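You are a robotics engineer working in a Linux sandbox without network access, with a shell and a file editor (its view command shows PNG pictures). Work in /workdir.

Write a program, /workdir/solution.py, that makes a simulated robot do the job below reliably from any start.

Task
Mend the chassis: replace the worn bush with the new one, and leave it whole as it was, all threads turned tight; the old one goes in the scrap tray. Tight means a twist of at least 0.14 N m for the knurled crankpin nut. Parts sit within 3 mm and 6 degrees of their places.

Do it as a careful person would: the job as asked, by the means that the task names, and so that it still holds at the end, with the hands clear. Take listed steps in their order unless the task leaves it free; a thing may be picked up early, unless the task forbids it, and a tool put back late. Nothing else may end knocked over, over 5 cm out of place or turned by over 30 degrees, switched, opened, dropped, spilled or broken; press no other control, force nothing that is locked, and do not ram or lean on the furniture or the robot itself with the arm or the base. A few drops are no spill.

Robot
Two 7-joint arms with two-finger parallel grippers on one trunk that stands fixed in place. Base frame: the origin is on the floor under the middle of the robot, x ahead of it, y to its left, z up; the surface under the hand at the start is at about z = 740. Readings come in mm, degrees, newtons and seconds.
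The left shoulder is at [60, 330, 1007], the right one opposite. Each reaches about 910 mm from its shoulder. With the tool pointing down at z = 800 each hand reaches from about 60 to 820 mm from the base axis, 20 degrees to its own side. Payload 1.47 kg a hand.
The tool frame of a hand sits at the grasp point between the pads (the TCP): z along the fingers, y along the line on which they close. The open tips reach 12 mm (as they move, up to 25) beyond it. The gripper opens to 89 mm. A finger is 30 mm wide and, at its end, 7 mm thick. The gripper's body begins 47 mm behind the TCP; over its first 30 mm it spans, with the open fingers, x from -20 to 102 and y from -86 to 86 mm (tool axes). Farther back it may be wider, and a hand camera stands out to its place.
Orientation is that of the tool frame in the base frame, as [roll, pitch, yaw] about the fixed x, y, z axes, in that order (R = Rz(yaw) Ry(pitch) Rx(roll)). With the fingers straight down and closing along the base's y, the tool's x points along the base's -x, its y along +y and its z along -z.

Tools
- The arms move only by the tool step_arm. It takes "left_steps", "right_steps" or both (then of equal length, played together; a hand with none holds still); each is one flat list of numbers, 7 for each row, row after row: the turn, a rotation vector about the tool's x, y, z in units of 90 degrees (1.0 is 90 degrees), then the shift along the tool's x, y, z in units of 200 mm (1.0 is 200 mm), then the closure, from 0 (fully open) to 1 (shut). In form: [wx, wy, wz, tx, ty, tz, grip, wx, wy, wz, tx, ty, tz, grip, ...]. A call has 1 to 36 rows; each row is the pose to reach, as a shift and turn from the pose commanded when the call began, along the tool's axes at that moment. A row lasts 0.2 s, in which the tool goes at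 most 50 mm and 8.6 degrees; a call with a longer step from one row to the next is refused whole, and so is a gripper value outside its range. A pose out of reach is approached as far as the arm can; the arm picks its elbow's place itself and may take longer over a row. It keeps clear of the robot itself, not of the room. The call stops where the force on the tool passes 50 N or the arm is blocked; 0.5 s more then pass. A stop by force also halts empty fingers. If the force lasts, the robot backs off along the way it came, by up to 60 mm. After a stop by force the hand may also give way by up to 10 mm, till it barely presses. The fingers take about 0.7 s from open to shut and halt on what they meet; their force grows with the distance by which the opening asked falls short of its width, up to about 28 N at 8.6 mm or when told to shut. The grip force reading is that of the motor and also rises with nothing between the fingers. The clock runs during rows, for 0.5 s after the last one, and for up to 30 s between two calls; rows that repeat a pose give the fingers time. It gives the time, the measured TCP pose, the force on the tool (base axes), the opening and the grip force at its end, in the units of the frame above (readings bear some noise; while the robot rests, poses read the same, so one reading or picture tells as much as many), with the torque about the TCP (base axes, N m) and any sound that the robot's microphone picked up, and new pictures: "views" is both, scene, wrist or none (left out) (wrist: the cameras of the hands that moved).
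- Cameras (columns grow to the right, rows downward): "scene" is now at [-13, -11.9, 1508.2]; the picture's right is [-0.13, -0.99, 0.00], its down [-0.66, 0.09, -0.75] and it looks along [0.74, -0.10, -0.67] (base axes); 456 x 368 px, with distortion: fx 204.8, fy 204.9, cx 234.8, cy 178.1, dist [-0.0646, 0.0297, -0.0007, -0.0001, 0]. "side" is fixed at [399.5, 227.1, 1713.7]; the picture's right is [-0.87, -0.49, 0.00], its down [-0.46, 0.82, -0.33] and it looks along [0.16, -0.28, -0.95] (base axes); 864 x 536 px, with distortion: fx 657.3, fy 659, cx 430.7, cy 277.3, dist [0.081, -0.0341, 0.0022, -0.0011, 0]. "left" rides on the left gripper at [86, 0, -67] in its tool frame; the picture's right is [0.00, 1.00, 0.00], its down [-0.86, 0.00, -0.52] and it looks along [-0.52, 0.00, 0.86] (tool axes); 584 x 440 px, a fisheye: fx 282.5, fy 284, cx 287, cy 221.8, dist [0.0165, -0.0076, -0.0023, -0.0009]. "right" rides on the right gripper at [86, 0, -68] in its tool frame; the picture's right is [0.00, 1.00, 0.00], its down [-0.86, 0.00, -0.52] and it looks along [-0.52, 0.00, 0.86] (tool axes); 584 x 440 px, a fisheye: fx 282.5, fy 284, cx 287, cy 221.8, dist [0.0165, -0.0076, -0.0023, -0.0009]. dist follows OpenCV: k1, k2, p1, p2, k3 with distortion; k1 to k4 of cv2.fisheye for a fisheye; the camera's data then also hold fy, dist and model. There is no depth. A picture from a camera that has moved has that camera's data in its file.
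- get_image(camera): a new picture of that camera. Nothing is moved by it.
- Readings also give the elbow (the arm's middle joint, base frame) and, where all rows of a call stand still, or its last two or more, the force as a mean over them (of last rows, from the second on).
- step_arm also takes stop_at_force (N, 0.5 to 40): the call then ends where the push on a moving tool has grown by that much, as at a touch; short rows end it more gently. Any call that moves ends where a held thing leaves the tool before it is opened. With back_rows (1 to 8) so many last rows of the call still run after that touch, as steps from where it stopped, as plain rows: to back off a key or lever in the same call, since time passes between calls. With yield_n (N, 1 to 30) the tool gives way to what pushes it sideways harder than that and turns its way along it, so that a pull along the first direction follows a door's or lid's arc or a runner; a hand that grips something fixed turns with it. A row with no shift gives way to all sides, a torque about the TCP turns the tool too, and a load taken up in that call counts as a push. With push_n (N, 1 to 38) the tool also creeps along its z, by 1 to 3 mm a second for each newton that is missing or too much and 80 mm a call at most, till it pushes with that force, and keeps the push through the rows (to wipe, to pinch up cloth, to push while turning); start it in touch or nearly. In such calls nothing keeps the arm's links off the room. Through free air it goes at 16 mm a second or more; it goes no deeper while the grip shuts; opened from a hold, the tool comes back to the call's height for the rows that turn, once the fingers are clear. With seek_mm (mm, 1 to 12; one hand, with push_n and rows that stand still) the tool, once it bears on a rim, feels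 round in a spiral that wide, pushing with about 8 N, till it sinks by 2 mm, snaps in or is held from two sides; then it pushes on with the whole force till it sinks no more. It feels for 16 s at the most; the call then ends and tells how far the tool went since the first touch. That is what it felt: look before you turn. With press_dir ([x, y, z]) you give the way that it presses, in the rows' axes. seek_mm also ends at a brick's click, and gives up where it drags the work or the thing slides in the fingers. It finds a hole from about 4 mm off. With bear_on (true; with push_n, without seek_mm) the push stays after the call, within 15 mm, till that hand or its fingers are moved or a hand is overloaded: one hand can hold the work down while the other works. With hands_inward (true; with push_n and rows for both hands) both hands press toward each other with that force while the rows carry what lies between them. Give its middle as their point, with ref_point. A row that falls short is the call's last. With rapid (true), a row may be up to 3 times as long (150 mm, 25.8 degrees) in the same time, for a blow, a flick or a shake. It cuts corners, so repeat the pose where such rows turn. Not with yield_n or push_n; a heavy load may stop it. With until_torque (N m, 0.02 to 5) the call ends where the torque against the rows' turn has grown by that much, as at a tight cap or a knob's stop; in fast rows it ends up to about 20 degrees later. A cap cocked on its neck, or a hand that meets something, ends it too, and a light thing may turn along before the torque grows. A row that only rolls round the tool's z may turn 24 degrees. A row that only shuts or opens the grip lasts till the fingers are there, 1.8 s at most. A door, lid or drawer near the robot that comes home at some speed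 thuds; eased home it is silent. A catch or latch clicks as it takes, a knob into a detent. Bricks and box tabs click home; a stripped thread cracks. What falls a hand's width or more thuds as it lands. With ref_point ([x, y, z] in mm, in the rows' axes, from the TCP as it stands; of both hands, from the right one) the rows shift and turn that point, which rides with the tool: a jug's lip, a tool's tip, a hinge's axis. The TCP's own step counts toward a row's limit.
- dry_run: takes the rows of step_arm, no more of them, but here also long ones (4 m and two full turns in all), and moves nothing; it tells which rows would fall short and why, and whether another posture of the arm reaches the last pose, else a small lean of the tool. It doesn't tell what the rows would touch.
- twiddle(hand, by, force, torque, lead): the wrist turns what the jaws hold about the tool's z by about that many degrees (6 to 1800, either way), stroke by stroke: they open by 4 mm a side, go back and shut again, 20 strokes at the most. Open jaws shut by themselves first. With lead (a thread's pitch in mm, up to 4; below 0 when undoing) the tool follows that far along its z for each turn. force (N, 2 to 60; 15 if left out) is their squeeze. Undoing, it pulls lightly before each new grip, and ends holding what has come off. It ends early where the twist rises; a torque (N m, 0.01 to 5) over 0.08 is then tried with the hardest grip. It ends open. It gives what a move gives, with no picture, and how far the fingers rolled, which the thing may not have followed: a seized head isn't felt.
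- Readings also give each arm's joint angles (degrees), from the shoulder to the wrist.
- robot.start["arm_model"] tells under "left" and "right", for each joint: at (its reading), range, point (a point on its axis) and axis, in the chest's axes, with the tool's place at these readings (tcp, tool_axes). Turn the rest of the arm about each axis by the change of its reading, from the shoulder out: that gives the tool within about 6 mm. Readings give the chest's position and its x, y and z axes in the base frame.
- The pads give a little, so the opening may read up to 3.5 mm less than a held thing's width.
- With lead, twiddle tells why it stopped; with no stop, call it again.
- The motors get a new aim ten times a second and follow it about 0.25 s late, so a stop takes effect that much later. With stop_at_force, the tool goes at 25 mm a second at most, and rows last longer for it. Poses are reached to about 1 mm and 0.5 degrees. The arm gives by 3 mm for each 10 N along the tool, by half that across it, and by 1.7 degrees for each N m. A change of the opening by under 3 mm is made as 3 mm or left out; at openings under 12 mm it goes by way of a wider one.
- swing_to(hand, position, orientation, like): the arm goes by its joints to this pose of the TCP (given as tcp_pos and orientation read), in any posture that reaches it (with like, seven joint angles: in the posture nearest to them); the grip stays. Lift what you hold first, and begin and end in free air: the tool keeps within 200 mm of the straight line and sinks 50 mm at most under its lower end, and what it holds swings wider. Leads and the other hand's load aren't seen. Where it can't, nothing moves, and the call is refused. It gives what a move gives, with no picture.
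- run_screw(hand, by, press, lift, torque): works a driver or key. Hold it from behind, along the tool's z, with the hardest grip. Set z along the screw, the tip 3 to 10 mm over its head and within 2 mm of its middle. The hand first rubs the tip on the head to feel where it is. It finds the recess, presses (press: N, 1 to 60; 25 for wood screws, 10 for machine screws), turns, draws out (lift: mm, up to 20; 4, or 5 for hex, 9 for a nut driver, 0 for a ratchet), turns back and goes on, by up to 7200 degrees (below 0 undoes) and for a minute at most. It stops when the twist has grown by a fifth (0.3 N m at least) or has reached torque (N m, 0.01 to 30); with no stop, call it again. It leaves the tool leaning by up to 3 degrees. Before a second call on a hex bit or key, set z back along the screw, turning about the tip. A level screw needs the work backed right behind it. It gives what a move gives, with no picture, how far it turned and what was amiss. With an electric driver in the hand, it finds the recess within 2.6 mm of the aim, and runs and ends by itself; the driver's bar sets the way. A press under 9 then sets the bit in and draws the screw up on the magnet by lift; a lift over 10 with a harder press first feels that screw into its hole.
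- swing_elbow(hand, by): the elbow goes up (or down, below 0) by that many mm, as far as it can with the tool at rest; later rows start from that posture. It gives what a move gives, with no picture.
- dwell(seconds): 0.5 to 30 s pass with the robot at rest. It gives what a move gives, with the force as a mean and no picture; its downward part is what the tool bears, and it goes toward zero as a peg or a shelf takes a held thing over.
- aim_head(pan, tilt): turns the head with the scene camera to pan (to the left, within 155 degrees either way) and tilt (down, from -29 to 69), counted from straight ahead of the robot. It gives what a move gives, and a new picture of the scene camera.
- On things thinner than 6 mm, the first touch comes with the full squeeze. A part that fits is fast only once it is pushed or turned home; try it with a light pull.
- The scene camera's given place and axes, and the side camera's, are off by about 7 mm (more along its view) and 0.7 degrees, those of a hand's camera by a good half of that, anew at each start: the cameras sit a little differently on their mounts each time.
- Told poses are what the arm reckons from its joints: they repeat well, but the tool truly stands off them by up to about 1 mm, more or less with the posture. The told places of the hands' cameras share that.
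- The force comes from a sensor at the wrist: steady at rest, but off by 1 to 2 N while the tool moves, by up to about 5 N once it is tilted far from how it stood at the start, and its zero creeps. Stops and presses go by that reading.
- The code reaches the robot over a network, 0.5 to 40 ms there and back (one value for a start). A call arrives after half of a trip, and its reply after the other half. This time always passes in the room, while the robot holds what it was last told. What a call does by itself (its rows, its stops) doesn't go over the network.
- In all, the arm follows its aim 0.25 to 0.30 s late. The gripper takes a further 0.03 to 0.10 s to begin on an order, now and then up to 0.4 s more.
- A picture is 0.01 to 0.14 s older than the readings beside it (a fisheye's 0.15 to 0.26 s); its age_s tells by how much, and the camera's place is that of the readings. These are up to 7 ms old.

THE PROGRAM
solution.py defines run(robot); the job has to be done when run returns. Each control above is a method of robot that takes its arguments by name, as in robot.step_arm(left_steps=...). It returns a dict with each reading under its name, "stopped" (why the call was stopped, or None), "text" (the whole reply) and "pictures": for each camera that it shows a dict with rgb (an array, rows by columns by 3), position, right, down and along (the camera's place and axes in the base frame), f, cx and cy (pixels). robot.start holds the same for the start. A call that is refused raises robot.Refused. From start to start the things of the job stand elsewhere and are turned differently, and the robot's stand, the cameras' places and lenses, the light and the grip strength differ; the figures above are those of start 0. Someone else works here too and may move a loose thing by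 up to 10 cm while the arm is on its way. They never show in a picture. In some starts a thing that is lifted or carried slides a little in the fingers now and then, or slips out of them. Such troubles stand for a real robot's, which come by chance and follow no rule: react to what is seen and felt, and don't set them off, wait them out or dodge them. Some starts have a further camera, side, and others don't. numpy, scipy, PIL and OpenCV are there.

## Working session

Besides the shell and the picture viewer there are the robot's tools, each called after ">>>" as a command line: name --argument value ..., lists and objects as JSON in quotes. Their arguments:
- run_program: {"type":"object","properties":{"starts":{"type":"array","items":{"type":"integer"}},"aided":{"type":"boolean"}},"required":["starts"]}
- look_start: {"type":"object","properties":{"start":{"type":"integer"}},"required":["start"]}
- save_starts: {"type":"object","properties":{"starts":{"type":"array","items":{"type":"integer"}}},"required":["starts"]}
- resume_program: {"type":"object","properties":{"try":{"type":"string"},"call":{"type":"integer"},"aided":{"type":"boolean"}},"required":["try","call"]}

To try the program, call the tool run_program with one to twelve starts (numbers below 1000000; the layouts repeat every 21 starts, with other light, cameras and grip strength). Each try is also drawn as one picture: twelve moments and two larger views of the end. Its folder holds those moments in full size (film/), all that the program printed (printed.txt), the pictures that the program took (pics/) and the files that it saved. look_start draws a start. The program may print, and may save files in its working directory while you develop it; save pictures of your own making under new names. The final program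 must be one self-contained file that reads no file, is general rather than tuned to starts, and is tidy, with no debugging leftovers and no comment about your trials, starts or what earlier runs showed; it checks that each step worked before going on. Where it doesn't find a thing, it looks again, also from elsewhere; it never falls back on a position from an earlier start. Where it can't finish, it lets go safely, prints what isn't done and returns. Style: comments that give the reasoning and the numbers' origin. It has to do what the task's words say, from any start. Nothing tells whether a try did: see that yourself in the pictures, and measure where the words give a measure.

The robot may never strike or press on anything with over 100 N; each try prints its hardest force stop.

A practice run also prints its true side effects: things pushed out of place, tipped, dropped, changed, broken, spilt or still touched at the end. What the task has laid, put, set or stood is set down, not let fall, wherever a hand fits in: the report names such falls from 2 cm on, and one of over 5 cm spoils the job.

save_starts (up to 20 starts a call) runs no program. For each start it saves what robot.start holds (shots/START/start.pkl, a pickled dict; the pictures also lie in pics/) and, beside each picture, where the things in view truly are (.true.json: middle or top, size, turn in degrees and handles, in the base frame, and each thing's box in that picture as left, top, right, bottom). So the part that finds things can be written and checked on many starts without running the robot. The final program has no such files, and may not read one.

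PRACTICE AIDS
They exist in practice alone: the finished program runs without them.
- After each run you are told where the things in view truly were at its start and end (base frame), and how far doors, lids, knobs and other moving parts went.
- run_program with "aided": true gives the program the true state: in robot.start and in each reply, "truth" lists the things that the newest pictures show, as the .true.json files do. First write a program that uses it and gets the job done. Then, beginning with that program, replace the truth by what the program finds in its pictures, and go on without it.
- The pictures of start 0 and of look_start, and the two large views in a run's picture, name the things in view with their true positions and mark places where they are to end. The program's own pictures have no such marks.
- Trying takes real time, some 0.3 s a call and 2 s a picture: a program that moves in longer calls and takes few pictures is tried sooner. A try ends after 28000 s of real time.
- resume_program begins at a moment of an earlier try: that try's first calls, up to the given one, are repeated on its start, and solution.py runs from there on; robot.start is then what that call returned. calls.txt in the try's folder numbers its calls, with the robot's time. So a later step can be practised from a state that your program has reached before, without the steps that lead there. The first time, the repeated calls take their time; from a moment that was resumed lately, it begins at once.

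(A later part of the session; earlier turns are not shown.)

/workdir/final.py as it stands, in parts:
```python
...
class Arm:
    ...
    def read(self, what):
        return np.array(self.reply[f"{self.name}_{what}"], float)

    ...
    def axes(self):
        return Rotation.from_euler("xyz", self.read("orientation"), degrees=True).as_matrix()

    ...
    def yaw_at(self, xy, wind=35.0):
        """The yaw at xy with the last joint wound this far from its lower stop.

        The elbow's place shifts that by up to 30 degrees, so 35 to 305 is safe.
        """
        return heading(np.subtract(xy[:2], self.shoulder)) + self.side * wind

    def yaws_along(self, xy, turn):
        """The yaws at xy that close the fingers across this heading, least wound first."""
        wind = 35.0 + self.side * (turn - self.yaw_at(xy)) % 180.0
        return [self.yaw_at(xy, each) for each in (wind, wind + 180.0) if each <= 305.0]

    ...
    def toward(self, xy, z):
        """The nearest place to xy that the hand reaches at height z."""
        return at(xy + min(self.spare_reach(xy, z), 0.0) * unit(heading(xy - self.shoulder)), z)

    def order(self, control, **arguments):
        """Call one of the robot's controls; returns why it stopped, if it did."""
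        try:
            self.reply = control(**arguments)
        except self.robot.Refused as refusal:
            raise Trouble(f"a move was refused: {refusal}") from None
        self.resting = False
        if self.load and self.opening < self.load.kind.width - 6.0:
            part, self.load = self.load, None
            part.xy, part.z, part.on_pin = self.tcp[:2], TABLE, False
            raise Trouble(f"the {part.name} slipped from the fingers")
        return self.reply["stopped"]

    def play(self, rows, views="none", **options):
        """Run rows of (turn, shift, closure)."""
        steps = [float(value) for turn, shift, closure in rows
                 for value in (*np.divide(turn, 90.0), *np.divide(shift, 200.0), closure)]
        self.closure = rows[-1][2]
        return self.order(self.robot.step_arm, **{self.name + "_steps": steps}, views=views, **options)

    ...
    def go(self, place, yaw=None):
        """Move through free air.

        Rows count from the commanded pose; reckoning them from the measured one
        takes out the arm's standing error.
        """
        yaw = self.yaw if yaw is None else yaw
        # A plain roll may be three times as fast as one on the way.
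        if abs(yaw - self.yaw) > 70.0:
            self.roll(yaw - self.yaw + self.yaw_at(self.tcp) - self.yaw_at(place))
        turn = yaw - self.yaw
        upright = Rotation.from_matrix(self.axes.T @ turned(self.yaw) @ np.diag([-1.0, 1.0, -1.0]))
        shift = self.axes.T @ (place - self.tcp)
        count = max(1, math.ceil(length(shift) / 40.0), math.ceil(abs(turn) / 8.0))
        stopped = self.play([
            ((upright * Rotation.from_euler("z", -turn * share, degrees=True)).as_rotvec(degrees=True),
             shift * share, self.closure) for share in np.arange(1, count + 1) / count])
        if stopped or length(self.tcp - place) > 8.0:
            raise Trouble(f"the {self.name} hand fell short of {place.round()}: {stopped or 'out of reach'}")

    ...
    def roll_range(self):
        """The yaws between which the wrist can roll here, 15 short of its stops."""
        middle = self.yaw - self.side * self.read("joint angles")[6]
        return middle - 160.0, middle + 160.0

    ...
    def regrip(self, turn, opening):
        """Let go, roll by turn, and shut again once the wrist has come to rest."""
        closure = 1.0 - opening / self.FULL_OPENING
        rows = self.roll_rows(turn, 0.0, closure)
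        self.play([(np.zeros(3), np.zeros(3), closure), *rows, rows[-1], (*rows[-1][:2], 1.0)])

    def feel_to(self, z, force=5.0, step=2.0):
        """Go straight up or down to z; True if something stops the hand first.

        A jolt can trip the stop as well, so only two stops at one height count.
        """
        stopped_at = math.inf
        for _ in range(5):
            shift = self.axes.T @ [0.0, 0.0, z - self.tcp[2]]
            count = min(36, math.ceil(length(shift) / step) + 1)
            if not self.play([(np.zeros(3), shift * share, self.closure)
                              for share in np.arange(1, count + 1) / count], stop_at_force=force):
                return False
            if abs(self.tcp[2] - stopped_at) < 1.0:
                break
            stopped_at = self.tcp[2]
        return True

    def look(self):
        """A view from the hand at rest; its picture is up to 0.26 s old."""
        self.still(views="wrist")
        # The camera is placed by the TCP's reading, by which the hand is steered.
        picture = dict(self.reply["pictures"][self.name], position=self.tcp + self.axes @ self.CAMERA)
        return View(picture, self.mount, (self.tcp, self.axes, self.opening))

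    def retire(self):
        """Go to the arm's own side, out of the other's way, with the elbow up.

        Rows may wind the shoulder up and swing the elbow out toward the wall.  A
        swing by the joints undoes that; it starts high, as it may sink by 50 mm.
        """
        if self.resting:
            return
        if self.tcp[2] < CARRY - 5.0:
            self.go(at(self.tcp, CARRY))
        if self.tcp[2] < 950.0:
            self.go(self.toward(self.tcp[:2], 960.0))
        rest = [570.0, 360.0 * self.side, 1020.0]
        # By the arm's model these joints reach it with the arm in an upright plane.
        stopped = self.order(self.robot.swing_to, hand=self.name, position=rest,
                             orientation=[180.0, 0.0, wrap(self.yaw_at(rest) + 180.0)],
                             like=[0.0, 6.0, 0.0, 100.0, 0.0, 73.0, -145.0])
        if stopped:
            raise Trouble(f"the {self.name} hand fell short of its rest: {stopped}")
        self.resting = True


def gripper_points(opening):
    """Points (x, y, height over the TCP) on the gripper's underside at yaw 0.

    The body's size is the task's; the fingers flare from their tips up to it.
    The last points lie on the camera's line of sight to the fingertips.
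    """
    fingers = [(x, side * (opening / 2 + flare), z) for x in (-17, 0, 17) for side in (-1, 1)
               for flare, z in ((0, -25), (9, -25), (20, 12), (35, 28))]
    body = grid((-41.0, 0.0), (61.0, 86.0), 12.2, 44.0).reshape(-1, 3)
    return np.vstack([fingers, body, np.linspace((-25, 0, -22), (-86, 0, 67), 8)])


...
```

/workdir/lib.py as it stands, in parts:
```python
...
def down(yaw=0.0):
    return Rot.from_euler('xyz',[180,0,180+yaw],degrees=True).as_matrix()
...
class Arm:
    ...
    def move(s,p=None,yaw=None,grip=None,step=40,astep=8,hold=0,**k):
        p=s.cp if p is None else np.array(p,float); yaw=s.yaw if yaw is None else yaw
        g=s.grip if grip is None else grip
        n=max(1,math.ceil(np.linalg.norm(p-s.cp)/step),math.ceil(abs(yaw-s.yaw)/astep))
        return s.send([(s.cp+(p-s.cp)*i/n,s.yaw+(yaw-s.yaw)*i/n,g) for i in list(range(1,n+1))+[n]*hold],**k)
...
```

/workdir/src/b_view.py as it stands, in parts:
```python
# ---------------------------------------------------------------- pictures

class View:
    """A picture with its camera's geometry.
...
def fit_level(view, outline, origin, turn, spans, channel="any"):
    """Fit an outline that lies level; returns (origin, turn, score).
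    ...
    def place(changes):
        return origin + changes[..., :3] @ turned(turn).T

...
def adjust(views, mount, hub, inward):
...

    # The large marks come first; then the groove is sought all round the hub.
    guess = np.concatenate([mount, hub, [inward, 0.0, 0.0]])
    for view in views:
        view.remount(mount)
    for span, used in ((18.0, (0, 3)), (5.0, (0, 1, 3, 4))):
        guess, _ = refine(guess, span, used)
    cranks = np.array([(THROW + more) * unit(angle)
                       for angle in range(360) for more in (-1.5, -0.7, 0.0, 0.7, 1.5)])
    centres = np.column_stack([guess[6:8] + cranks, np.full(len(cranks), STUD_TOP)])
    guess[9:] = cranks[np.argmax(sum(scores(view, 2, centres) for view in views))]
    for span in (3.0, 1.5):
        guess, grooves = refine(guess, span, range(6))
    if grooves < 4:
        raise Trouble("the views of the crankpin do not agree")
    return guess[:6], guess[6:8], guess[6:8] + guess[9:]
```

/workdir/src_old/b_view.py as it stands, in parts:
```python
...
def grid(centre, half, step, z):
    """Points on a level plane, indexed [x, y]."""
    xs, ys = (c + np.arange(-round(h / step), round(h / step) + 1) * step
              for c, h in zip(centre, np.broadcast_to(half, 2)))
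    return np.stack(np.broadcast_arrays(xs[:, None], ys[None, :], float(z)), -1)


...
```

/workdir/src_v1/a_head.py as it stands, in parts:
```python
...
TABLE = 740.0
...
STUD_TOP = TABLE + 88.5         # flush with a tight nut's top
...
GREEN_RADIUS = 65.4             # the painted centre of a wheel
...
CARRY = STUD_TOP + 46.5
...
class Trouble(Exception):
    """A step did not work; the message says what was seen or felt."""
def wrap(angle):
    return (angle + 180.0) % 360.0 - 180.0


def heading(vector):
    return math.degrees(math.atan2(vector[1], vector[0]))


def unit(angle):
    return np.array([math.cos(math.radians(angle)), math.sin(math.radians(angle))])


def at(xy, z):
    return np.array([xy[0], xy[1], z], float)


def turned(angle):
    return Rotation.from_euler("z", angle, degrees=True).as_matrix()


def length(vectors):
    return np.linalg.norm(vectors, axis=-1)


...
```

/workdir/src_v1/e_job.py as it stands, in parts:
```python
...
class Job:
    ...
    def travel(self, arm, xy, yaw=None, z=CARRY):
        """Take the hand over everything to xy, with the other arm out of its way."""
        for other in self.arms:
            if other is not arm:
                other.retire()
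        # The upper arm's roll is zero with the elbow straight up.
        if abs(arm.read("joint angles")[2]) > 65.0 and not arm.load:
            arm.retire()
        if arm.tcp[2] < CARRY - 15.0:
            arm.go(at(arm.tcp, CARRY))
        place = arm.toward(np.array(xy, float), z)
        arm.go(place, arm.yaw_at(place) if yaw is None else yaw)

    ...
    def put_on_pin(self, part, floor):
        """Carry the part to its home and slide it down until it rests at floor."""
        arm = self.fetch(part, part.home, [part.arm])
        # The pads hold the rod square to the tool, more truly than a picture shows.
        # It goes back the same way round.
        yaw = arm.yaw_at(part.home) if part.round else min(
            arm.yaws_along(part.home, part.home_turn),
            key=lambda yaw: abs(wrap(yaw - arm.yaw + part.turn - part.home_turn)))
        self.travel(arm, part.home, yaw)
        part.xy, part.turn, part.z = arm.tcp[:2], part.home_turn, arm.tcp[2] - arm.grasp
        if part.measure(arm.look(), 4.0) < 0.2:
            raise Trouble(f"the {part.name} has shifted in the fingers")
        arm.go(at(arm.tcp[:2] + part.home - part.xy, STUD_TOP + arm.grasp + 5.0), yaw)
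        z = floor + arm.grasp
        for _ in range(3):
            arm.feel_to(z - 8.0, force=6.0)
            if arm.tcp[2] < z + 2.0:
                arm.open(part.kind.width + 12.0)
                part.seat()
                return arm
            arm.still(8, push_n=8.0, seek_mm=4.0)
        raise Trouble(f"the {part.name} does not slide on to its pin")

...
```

```bash
cd /workdir && python - <<'EOF'
p='src/b_view.py'; s=open(p).read()
s=s.replace("for angle in range(360) for more","for angle in range(-180, 180) for more")
open(p,'w').write(s)
EOF
cat > src/c_things.py <<'EOF'


# ---------------------------------------------------------------- things

class Thing:
    """Something that stands at xy, turned by turn, with its underside at z.

    Its shape is a list of upright boxes with rounded corners, each given as
    (x, half length, half width, rounding, height) in the thing's own frame.
    """

    def __init__(self, name, colour, boxes, xy=None):
        self.name, self.colour = name, colour
        self.xy, self.turn, self.z = xy, 0.0, TABLE
        self.shape(boxes)

    def shape(self, boxes):
        self.boxes = np.array(boxes, float)
        self.height = self.boxes[:, 4].max()
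        self.radius = (np.abs(self.boxes[:, 0]) + length(self.boxes[:, 1:3]) + self.boxes[:, 3]).max()
        self.round = not self.boxes[:, :3].any()

    def own_gap(self, points):
        """Level distance of points (own frame) from the boxes as high as they are."""
        gaps = []
        for x, half_length, half_width, rounding, height in self.boxes:
            beyond = np.abs(points[..., :2] - [x, 0.0]) - [half_length, half_width]
            gap = length(np.maximum(beyond, 0)) + np.minimum(beyond.max(axis=-1), 0) - rounding
            gaps.append(np.where(points[..., 2] <= height, gap, 999.0))
        return np.min(gaps, axis=0)

    def gap(self, points):
        return self.own_gap((points - at(self.xy, self.z)) @ turned(self.turn))

    def hides(self, view, points):
        """Which of these points lie within the thing or behind it."""
        rays = view.eye - points
        rises = [np.maximum(z - points[..., 2:], 0) / rays[..., 2:]
                 for z in self.z + np.linspace(0.0, self.height - 1, int(self.height / 8) + 2)]
        return np.min([self.gap(points + rise * rays) for rise in rises], axis=0) < 4.0

    def match(self, points, tint):
        """The best (share, xy, turn) of the thing's plan in a grid of tints.

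        share is the part of the plan that has the tint, less that of a band
        around it.  Of two like things the one nearer the last known place wins.
        """
        step = points[1, 0, 0] - points[0, 0, 0]
        plan = grid((0.0, 0.0), self.radius + 12.0, step, 0.0)
        distance = 0.0 if self.xy is None else length(points[..., :2] - self.xy)
        found = []
        for turn in [0.0] if self.round else self.turn + np.arange(-90.0, 90.0, 4.0):
            gap = self.own_gap(plan @ turned(turn))
            inside, band = gap < 0, (gap > 4) & (gap < 12)
            shares = cv2.filter2D(tint, -1, inside / inside.sum() - band / band.sum(),
                                  borderType=cv2.BORDER_CONSTANT)
            cell = np.unravel_index(np.argmax(shares - distance / 1500.0), shares.shape)
            found.append((float(shares[cell]), points[cell][:2], turn))
        return max(found, key=lambda each: each[0])


WHEELS = [(x, 0, 0, GREEN_RADIUS, 53) for x in (-100, 100)]
# Wheels with their flanges, the frame, and the blocks that it lies on.
CHASSIS = [(-100, 0, 0, 80, 55), (100, 0, 0, 80, 55), (0, 200, 42, 0, 37), (0, 187, 64, 0, 22)]
CRANKPIN = [(0, 0, 0, 8, STUD_TOP - TABLE)]
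TRAY = [(0, 65, 50, 0, 28)]

# A way in which a part can lie.  width is what the fingers close on.  grasp is
# the TCP's height over its underside: shut fingertips reach 25 mm, and stay 2 mm
# over the table or flange.  flips are the turns that right it, each with the
# hand's tilt and the height of the part's middle, before and after.
Lie = namedtuple("Lie", "boxes outline width grasp flips")
NUT = Lie([(0, 0, 0, 13, 12)], nut_outline, 26.0, 27.0, [])
BUSH = Lie([(0, 0, 0, 22, 4), (0, 0, 0, 10, 14)], bush_outline, 20.0, 31.0, [])
ROD = Lie([(0, 100, 8, 0, 10), (-100, 0, 0, 18, 10), (100, 0, 0, 18, 10)], rod_outline, 16.0, 27.0, [])
NUT_ON_RIM = Lie([(0, 6, 13, 0, 26)], nut_on_rim_outline, 26.0, 30.0, [((20, -70), (13, 6))])
NUT_OVER = NUT._replace(flips=[((20, -70), (6, 13)), *NUT_ON_RIM.flips])
# Once a bush leans 9 degrees past its rim, it settles on its flange by itself.
BUSH_OVER = Lie([(0, 0, 0, 22, 14)], bush_over_outline, 44.0, 27.0, [((33, -72), (12, 22))])


class Part(Thing):
    """A thing that the hands move.

    home and seat are its place and height on the chassis.  lies are the ways in
    which it can be seen to lie, the upright one first.
    """

    def __init__(self, name, colour, seat, *lies):
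        super().__init__(name, colour, lies[0].boxes)
        self.seat, self.lies, self.lie = seat, lies, lies[0]
        self.home, self.home_turn, self.arm = None, 0.0, None
        self.on_pin = self.tumbled = False

    def lay(self, lie):
        self.lie = lie
        self.shape(lie.boxes)

    def settle(self, z=None):
        """Note that the part is on its pin: on its seat, or at this height."""
        self.xy, self.turn, self.z, self.on_pin = self.home, self.home_turn, z or self.seat, True

    def lose(self):
        """Note that the part has fallen, and may lie in any way."""
        self.z, self.on_pin, self.tumbled = TABLE, False, True
        self.lay(self.lies[0])

    def fit(self, view, spans, lie=None, turn=None, rise=0.0):
        """(origin, turn, score) of the part's outline near its supposed place."""
        turn = self.turn if turn is None else turn
        outline = (lie or self.lie).outline(heading(view.eye[:2] - self.xy) - turn)
        return fit_level(view, outline, at(self.xy, self.z + rise), turn, spans)

    def measure(self, view):
        """Correct xy, turn and, after a tumble, the lie; returns the outline's score."""
        if self.tumbled and self.round:
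            fits = [(lie, *self.fit(view, (14, 14, 0, 0), lie, turn)) for lie in self.lies
                    for turn in (range(0, 180, 10) if lie is NUT_ON_RIM else [0.0])]
            lie, origin, self.turn, _ = max(fits, key=lambda fit: fit[-1])
            self.xy = origin[:2]
            self.lay(lie)
        origin, self.turn, score = self.fit(view, (8, 8, 0, 0 if self.round else 4))
        self.xy = origin[:2]
        return score
EOF
cat > src/d_arm.py <<'EOF'


# ---------------------------------------------------------------- arms

def tool_axes(yaw, tilt=0.0):
    return Rotation.from_euler("xyz", [180.0, tilt, yaw + 180.0], degrees=True)


def gripper_points(opening):
    """Points (x, y, height over the TCP) on the gripper's underside at yaw 0.

    The body's size is the task's; the fingers flare from their tips up to it.
    The last points lie on the camera's line of sight to the fingertips.
    """
    fingers = [(x, side * (opening / 2 + flare), z) for x in (-17, 0, 17) for side in (-1, 1)
               for flare, z in ((0, -25), (9, -25), (20, 12), (35, 28))]
    body = grid((-41.0, 0.0), (61.0, 86.0), 12.2, 44.0).reshape(-1, 3)
    return np.vstack([fingers, body, np.linspace((-25, 0, -22), (-86, 0, 67), 8)])


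class Arm:
    """An arm that works with its fingers down.

    Yaw is 0 with the camera toward the robot, and grows anticlockwise as seen
    from above.  It is not wrapped, since the last joint has end stops.  Tilt
    lowers the camera's side.
    """

    FULL_OPENING = 88.7
    CAMERA = np.array([86.0, 0.0, -67.5])       # in the tool frame, from the task

    def __init__(self, robot, name):
        self.robot, self.name, self.reply = robot, name, robot.start
        self.side = 1 if name == "left" else -1
        self.shoulder = np.array([60.0, 330.0 * self.side])
        self.closure, self.mount, self.resting = 0.0, np.zeros(6), False
        # The part in the fingers, the TCP's height over its underside, and its
        # turn relative to the hand.
        self.load, self.grasp, self.skew = None, 0.0, 0.0

    def read(self, what):
        return np.array(self.reply[f"{self.name}_{what}"], float)

    @property
    def tcp(self):
        return self.read("tcp_pos")

    @property
    def axes(self):
        return Rotation.from_euler("xyz", self.read("orientation"), degrees=True).as_matrix()

    @property
    def opening(self):
        return float(self.read("width"))

    @property
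    def yaw(self):
        rough = self.yaw_at(self.tcp, self.read("joint angles")[6] + 180.0)
        return rough + wrap(self.read("orientation")[2] - 180.0 - rough)

    def yaw_at(self, xy, wind=35.0):
        """The yaw at xy with the last joint wound this far from its lower stop.

        The elbow's place shifts that by up to 30 degrees, so 35 to 305 is safe.
        """
        return heading(np.subtract(xy[:2], self.shoulder)) + self.side * wind

    def yaws_along(self, xy, turn):
        """The yaws at xy that close the fingers across this heading, least wound first."""
        wind = 35.0 + self.side * (turn - self.yaw_at(xy)) % 180.0
        return [self.yaw_at(xy, each) for each in (wind, wind + 180.0) if each <= 305.0]

    def spare_reach(self, xy, z=CARRY):
        # By the arm's model the wrist is at most 648 mm from the shoulder, and
        # 247 over and 76 behind the TCP; 20 mm keep the elbow from locking.
        return 56.0 + math.sqrt(648.0 ** 2 - (z - 760.0) ** 2) - length(xy - self.shoulder)

    def toward(self, xy, z):
        """The nearest place to xy that the hand reaches at height z."""
        return at(xy + min(self.spare_reach(xy, z), 0.0) * unit(heading(xy - self.shoulder)), z)

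    def hold(self, part):
        # The pads turn a part square to themselves.
        self.load, self.grasp = part, self.tcp[2] - part.z
        self.skew = 180.0 * round((part.turn - self.yaw) / 180.0)

    def order(self, control, **arguments):
        """Call one of the robot's controls; returns why it stopped, if it did."""
        try:
            self.reply = control(**arguments)
        except self.robot.Refused as refusal:
            raise Trouble(f"a move was refused: {refusal}") from None
        self.resting, part = False, self.load
        if part:
            part.xy, part.z, part.turn = self.tcp[:2], self.tcp[2] - self.grasp, self.yaw + self.skew
            if self.opening < part.lie.width - 6.0:
                self.load = None
                part.lose()
                raise Trouble(f"the {part.name} slipped from the fingers")
        return self.reply["stopped"]

    def play(self, rows, views="none", **options):
        """Run rows of (turn, shift, closure)."""
        steps = [float(value) for turn, shift, closure in rows
                 for value in (*np.divide(turn, 90.0), *np.divide(shift, 200.0), closure)]
        self.closure = rows[-1][2]
        return self.order(self.robot.step_arm, **{self.name + "_steps": steps}, views=views, **options)

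    def still(self, rows=1, **options):
        return self.play([(np.zeros(3), np.zeros(3), self.closure)] * rows, **options)

    def go(self, place, yaw=None, tilt=0.0, point=np.zeros(3)):
        """Move the TCP, or a point that rides with it (tool axes), through free air.

        Rows count from the commanded pose; reckoning them from the measured one
        takes out the arm's standing error.
        """
        yaw = self.yaw if yaw is None else yaw
        # A plain roll may be three times as fast as one on the way.
        if abs(yaw - self.yaw) > 70.0:
            self.roll(yaw - self.yaw + self.yaw_at(self.tcp) - self.yaw_at(place))
        begin = np.array([*(self.tcp + self.axes @ point), self.yaw, self.read("orientation")[1]])
        change = np.array([*place, yaw, tilt]) - begin
        count = max(1, math.ceil(length(change[:3]) / 40.0), math.ceil(length(change[3:]) / 7.5))
        rows = []
        for pose in begin + np.outer(np.arange(1, count + 1) / count, change):
            axes = tool_axes(*pose[3:]).as_matrix()
            rows.append((Rotation.from_matrix(self.axes.T @ axes).as_rotvec(degrees=True),
                         self.axes.T @ (pose[:3] - axes @ point - self.tcp), self.closure))
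        stopped = self.play(rows)
        if stopped or length(self.tcp + self.axes @ point - place) > 8.0:
            raise Trouble(f"the {self.name} hand fell short of {place.round()}: {stopped or 'out of reach'}")

    def rise(self):
        if self.tcp[2] < CARRY - 15.0:
            self.go(at(self.tcp, CARRY))

    def roll_rows(self, turn, rise, closure):
        count = max(1, math.ceil(abs(turn) / 23.0))
        return [((0, 0, -wrap(turn * share)), (0, 0, -rise * share), closure)
                for share in np.arange(1, count + 1) / count]

    def roll(self, turn, rise=0.0, hold=0, **options):
        rows = self.roll_rows(turn, rise, self.closure)
        return self.play(rows + rows[-1:] * hold, **options)

    def roll_range(self):
        """The yaws between which the wrist can roll here, 15 short of its stops."""
        middle = self.yaw - self.side * self.read("joint angles")[6]
        return middle - 160.0, middle + 160.0

    def open(self, opening=FULL_OPENING):
        self.load, self.closure = None, max(1.0 - opening / self.FULL_OPENING, 0.0)
        self.still()

    def shut_on(self, part):
        self.closure = 1.0
        self.still()
        if abs(self.opening - part.lie.width) > 2.0:
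            raise Trouble(f"the fingers closed to {self.opening:.0f} mm on the {part.name}")

    def regrip(self, turn, opening):
        """Let go, roll by turn, and shut again once the wrist has come to rest."""
        closure = 1.0 - opening / self.FULL_OPENING
        rows = self.roll_rows(turn, 0.0, closure)
        self.play([(np.zeros(3), np.zeros(3), closure), *rows, rows[-1], (*rows[-1][:2], 1.0)])

    def feel_to(self, z, force=5.0, step=2.0):
        """Go straight up or down to z; True if something stops the hand first.

        A jolt can trip the stop as well, so only two stops at one height count.
        """
        stopped_at = math.inf
        for _ in range(5):
            shift = self.axes.T @ [0.0, 0.0, z - self.tcp[2]]
            count = min(36, math.ceil(length(shift) / step) + 1)
            if not self.play([(np.zeros(3), shift * share, self.closure)
                              for share in np.arange(1, count + 1) / count], stop_at_force=force):
                return False
            if abs(self.tcp[2] - stopped_at) < 1.0:
                break
            stopped_at = self.tcp[2]
        return True

    def look(self):
        """A view from the hand at rest; its picture is up to 0.26 s old."""
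        self.still(views="wrist")
        # The camera is placed by the TCP's reading, by which the hand is steered.
        picture = dict(self.reply["pictures"][self.name], position=self.tcp + self.axes @ self.CAMERA)
        return View(picture, self.mount, (self.tcp, self.axes, self.opening))

    def gauge(self):
        """Measure how far the load has slid down; returns its level offset from the TCP.

        From the camera a shift toward it looks much like a slide.  Only the rod's
        two eyes tell them apart, and round parts were centred when taken.
        """
        view, part = self.look(), self.load
        origin, _, score = part.fit(view, (0 if part.round else 3, 0, 6, 0), rise=-4.0)
        if score < 0.2:
            raise Trouble(f"the {part.name} has shifted in the fingers")
        self.grasp = self.tcp[2] - origin[2]
        return origin[:2] - self.tcp[:2]

    def retire(self):
        """Go to the arm's own side, out of the other's way, with the elbow up.

        Rows may wind the shoulder up and swing the elbow out toward the wall.  A
        swing by the joints undoes that; it starts high, as it may sink by 50 mm.
        """
        if self.resting:
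            return
        self.rise()
        if self.tcp[2] < 950.0:
            self.go(self.toward(self.tcp[:2], 960.0))
        rest = [570.0, 360.0 * self.side, 1020.0]
        # By the arm's model these joints reach it with the arm in an upright plane.
        stopped = self.order(self.robot.swing_to, hand=self.name, position=rest,
                             orientation=[180.0, 0.0, wrap(self.yaw_at(rest) + 180.0)],
                             like=[0.0, 6.0, 0.0, 100.0, 0.0, 73.0, -145.0])
        if stopped:
            raise Trouble(f"the {self.name} hand fell short of its rest: {stopped}")
        self.resting = True
EOF
```

```text
(no output)
```

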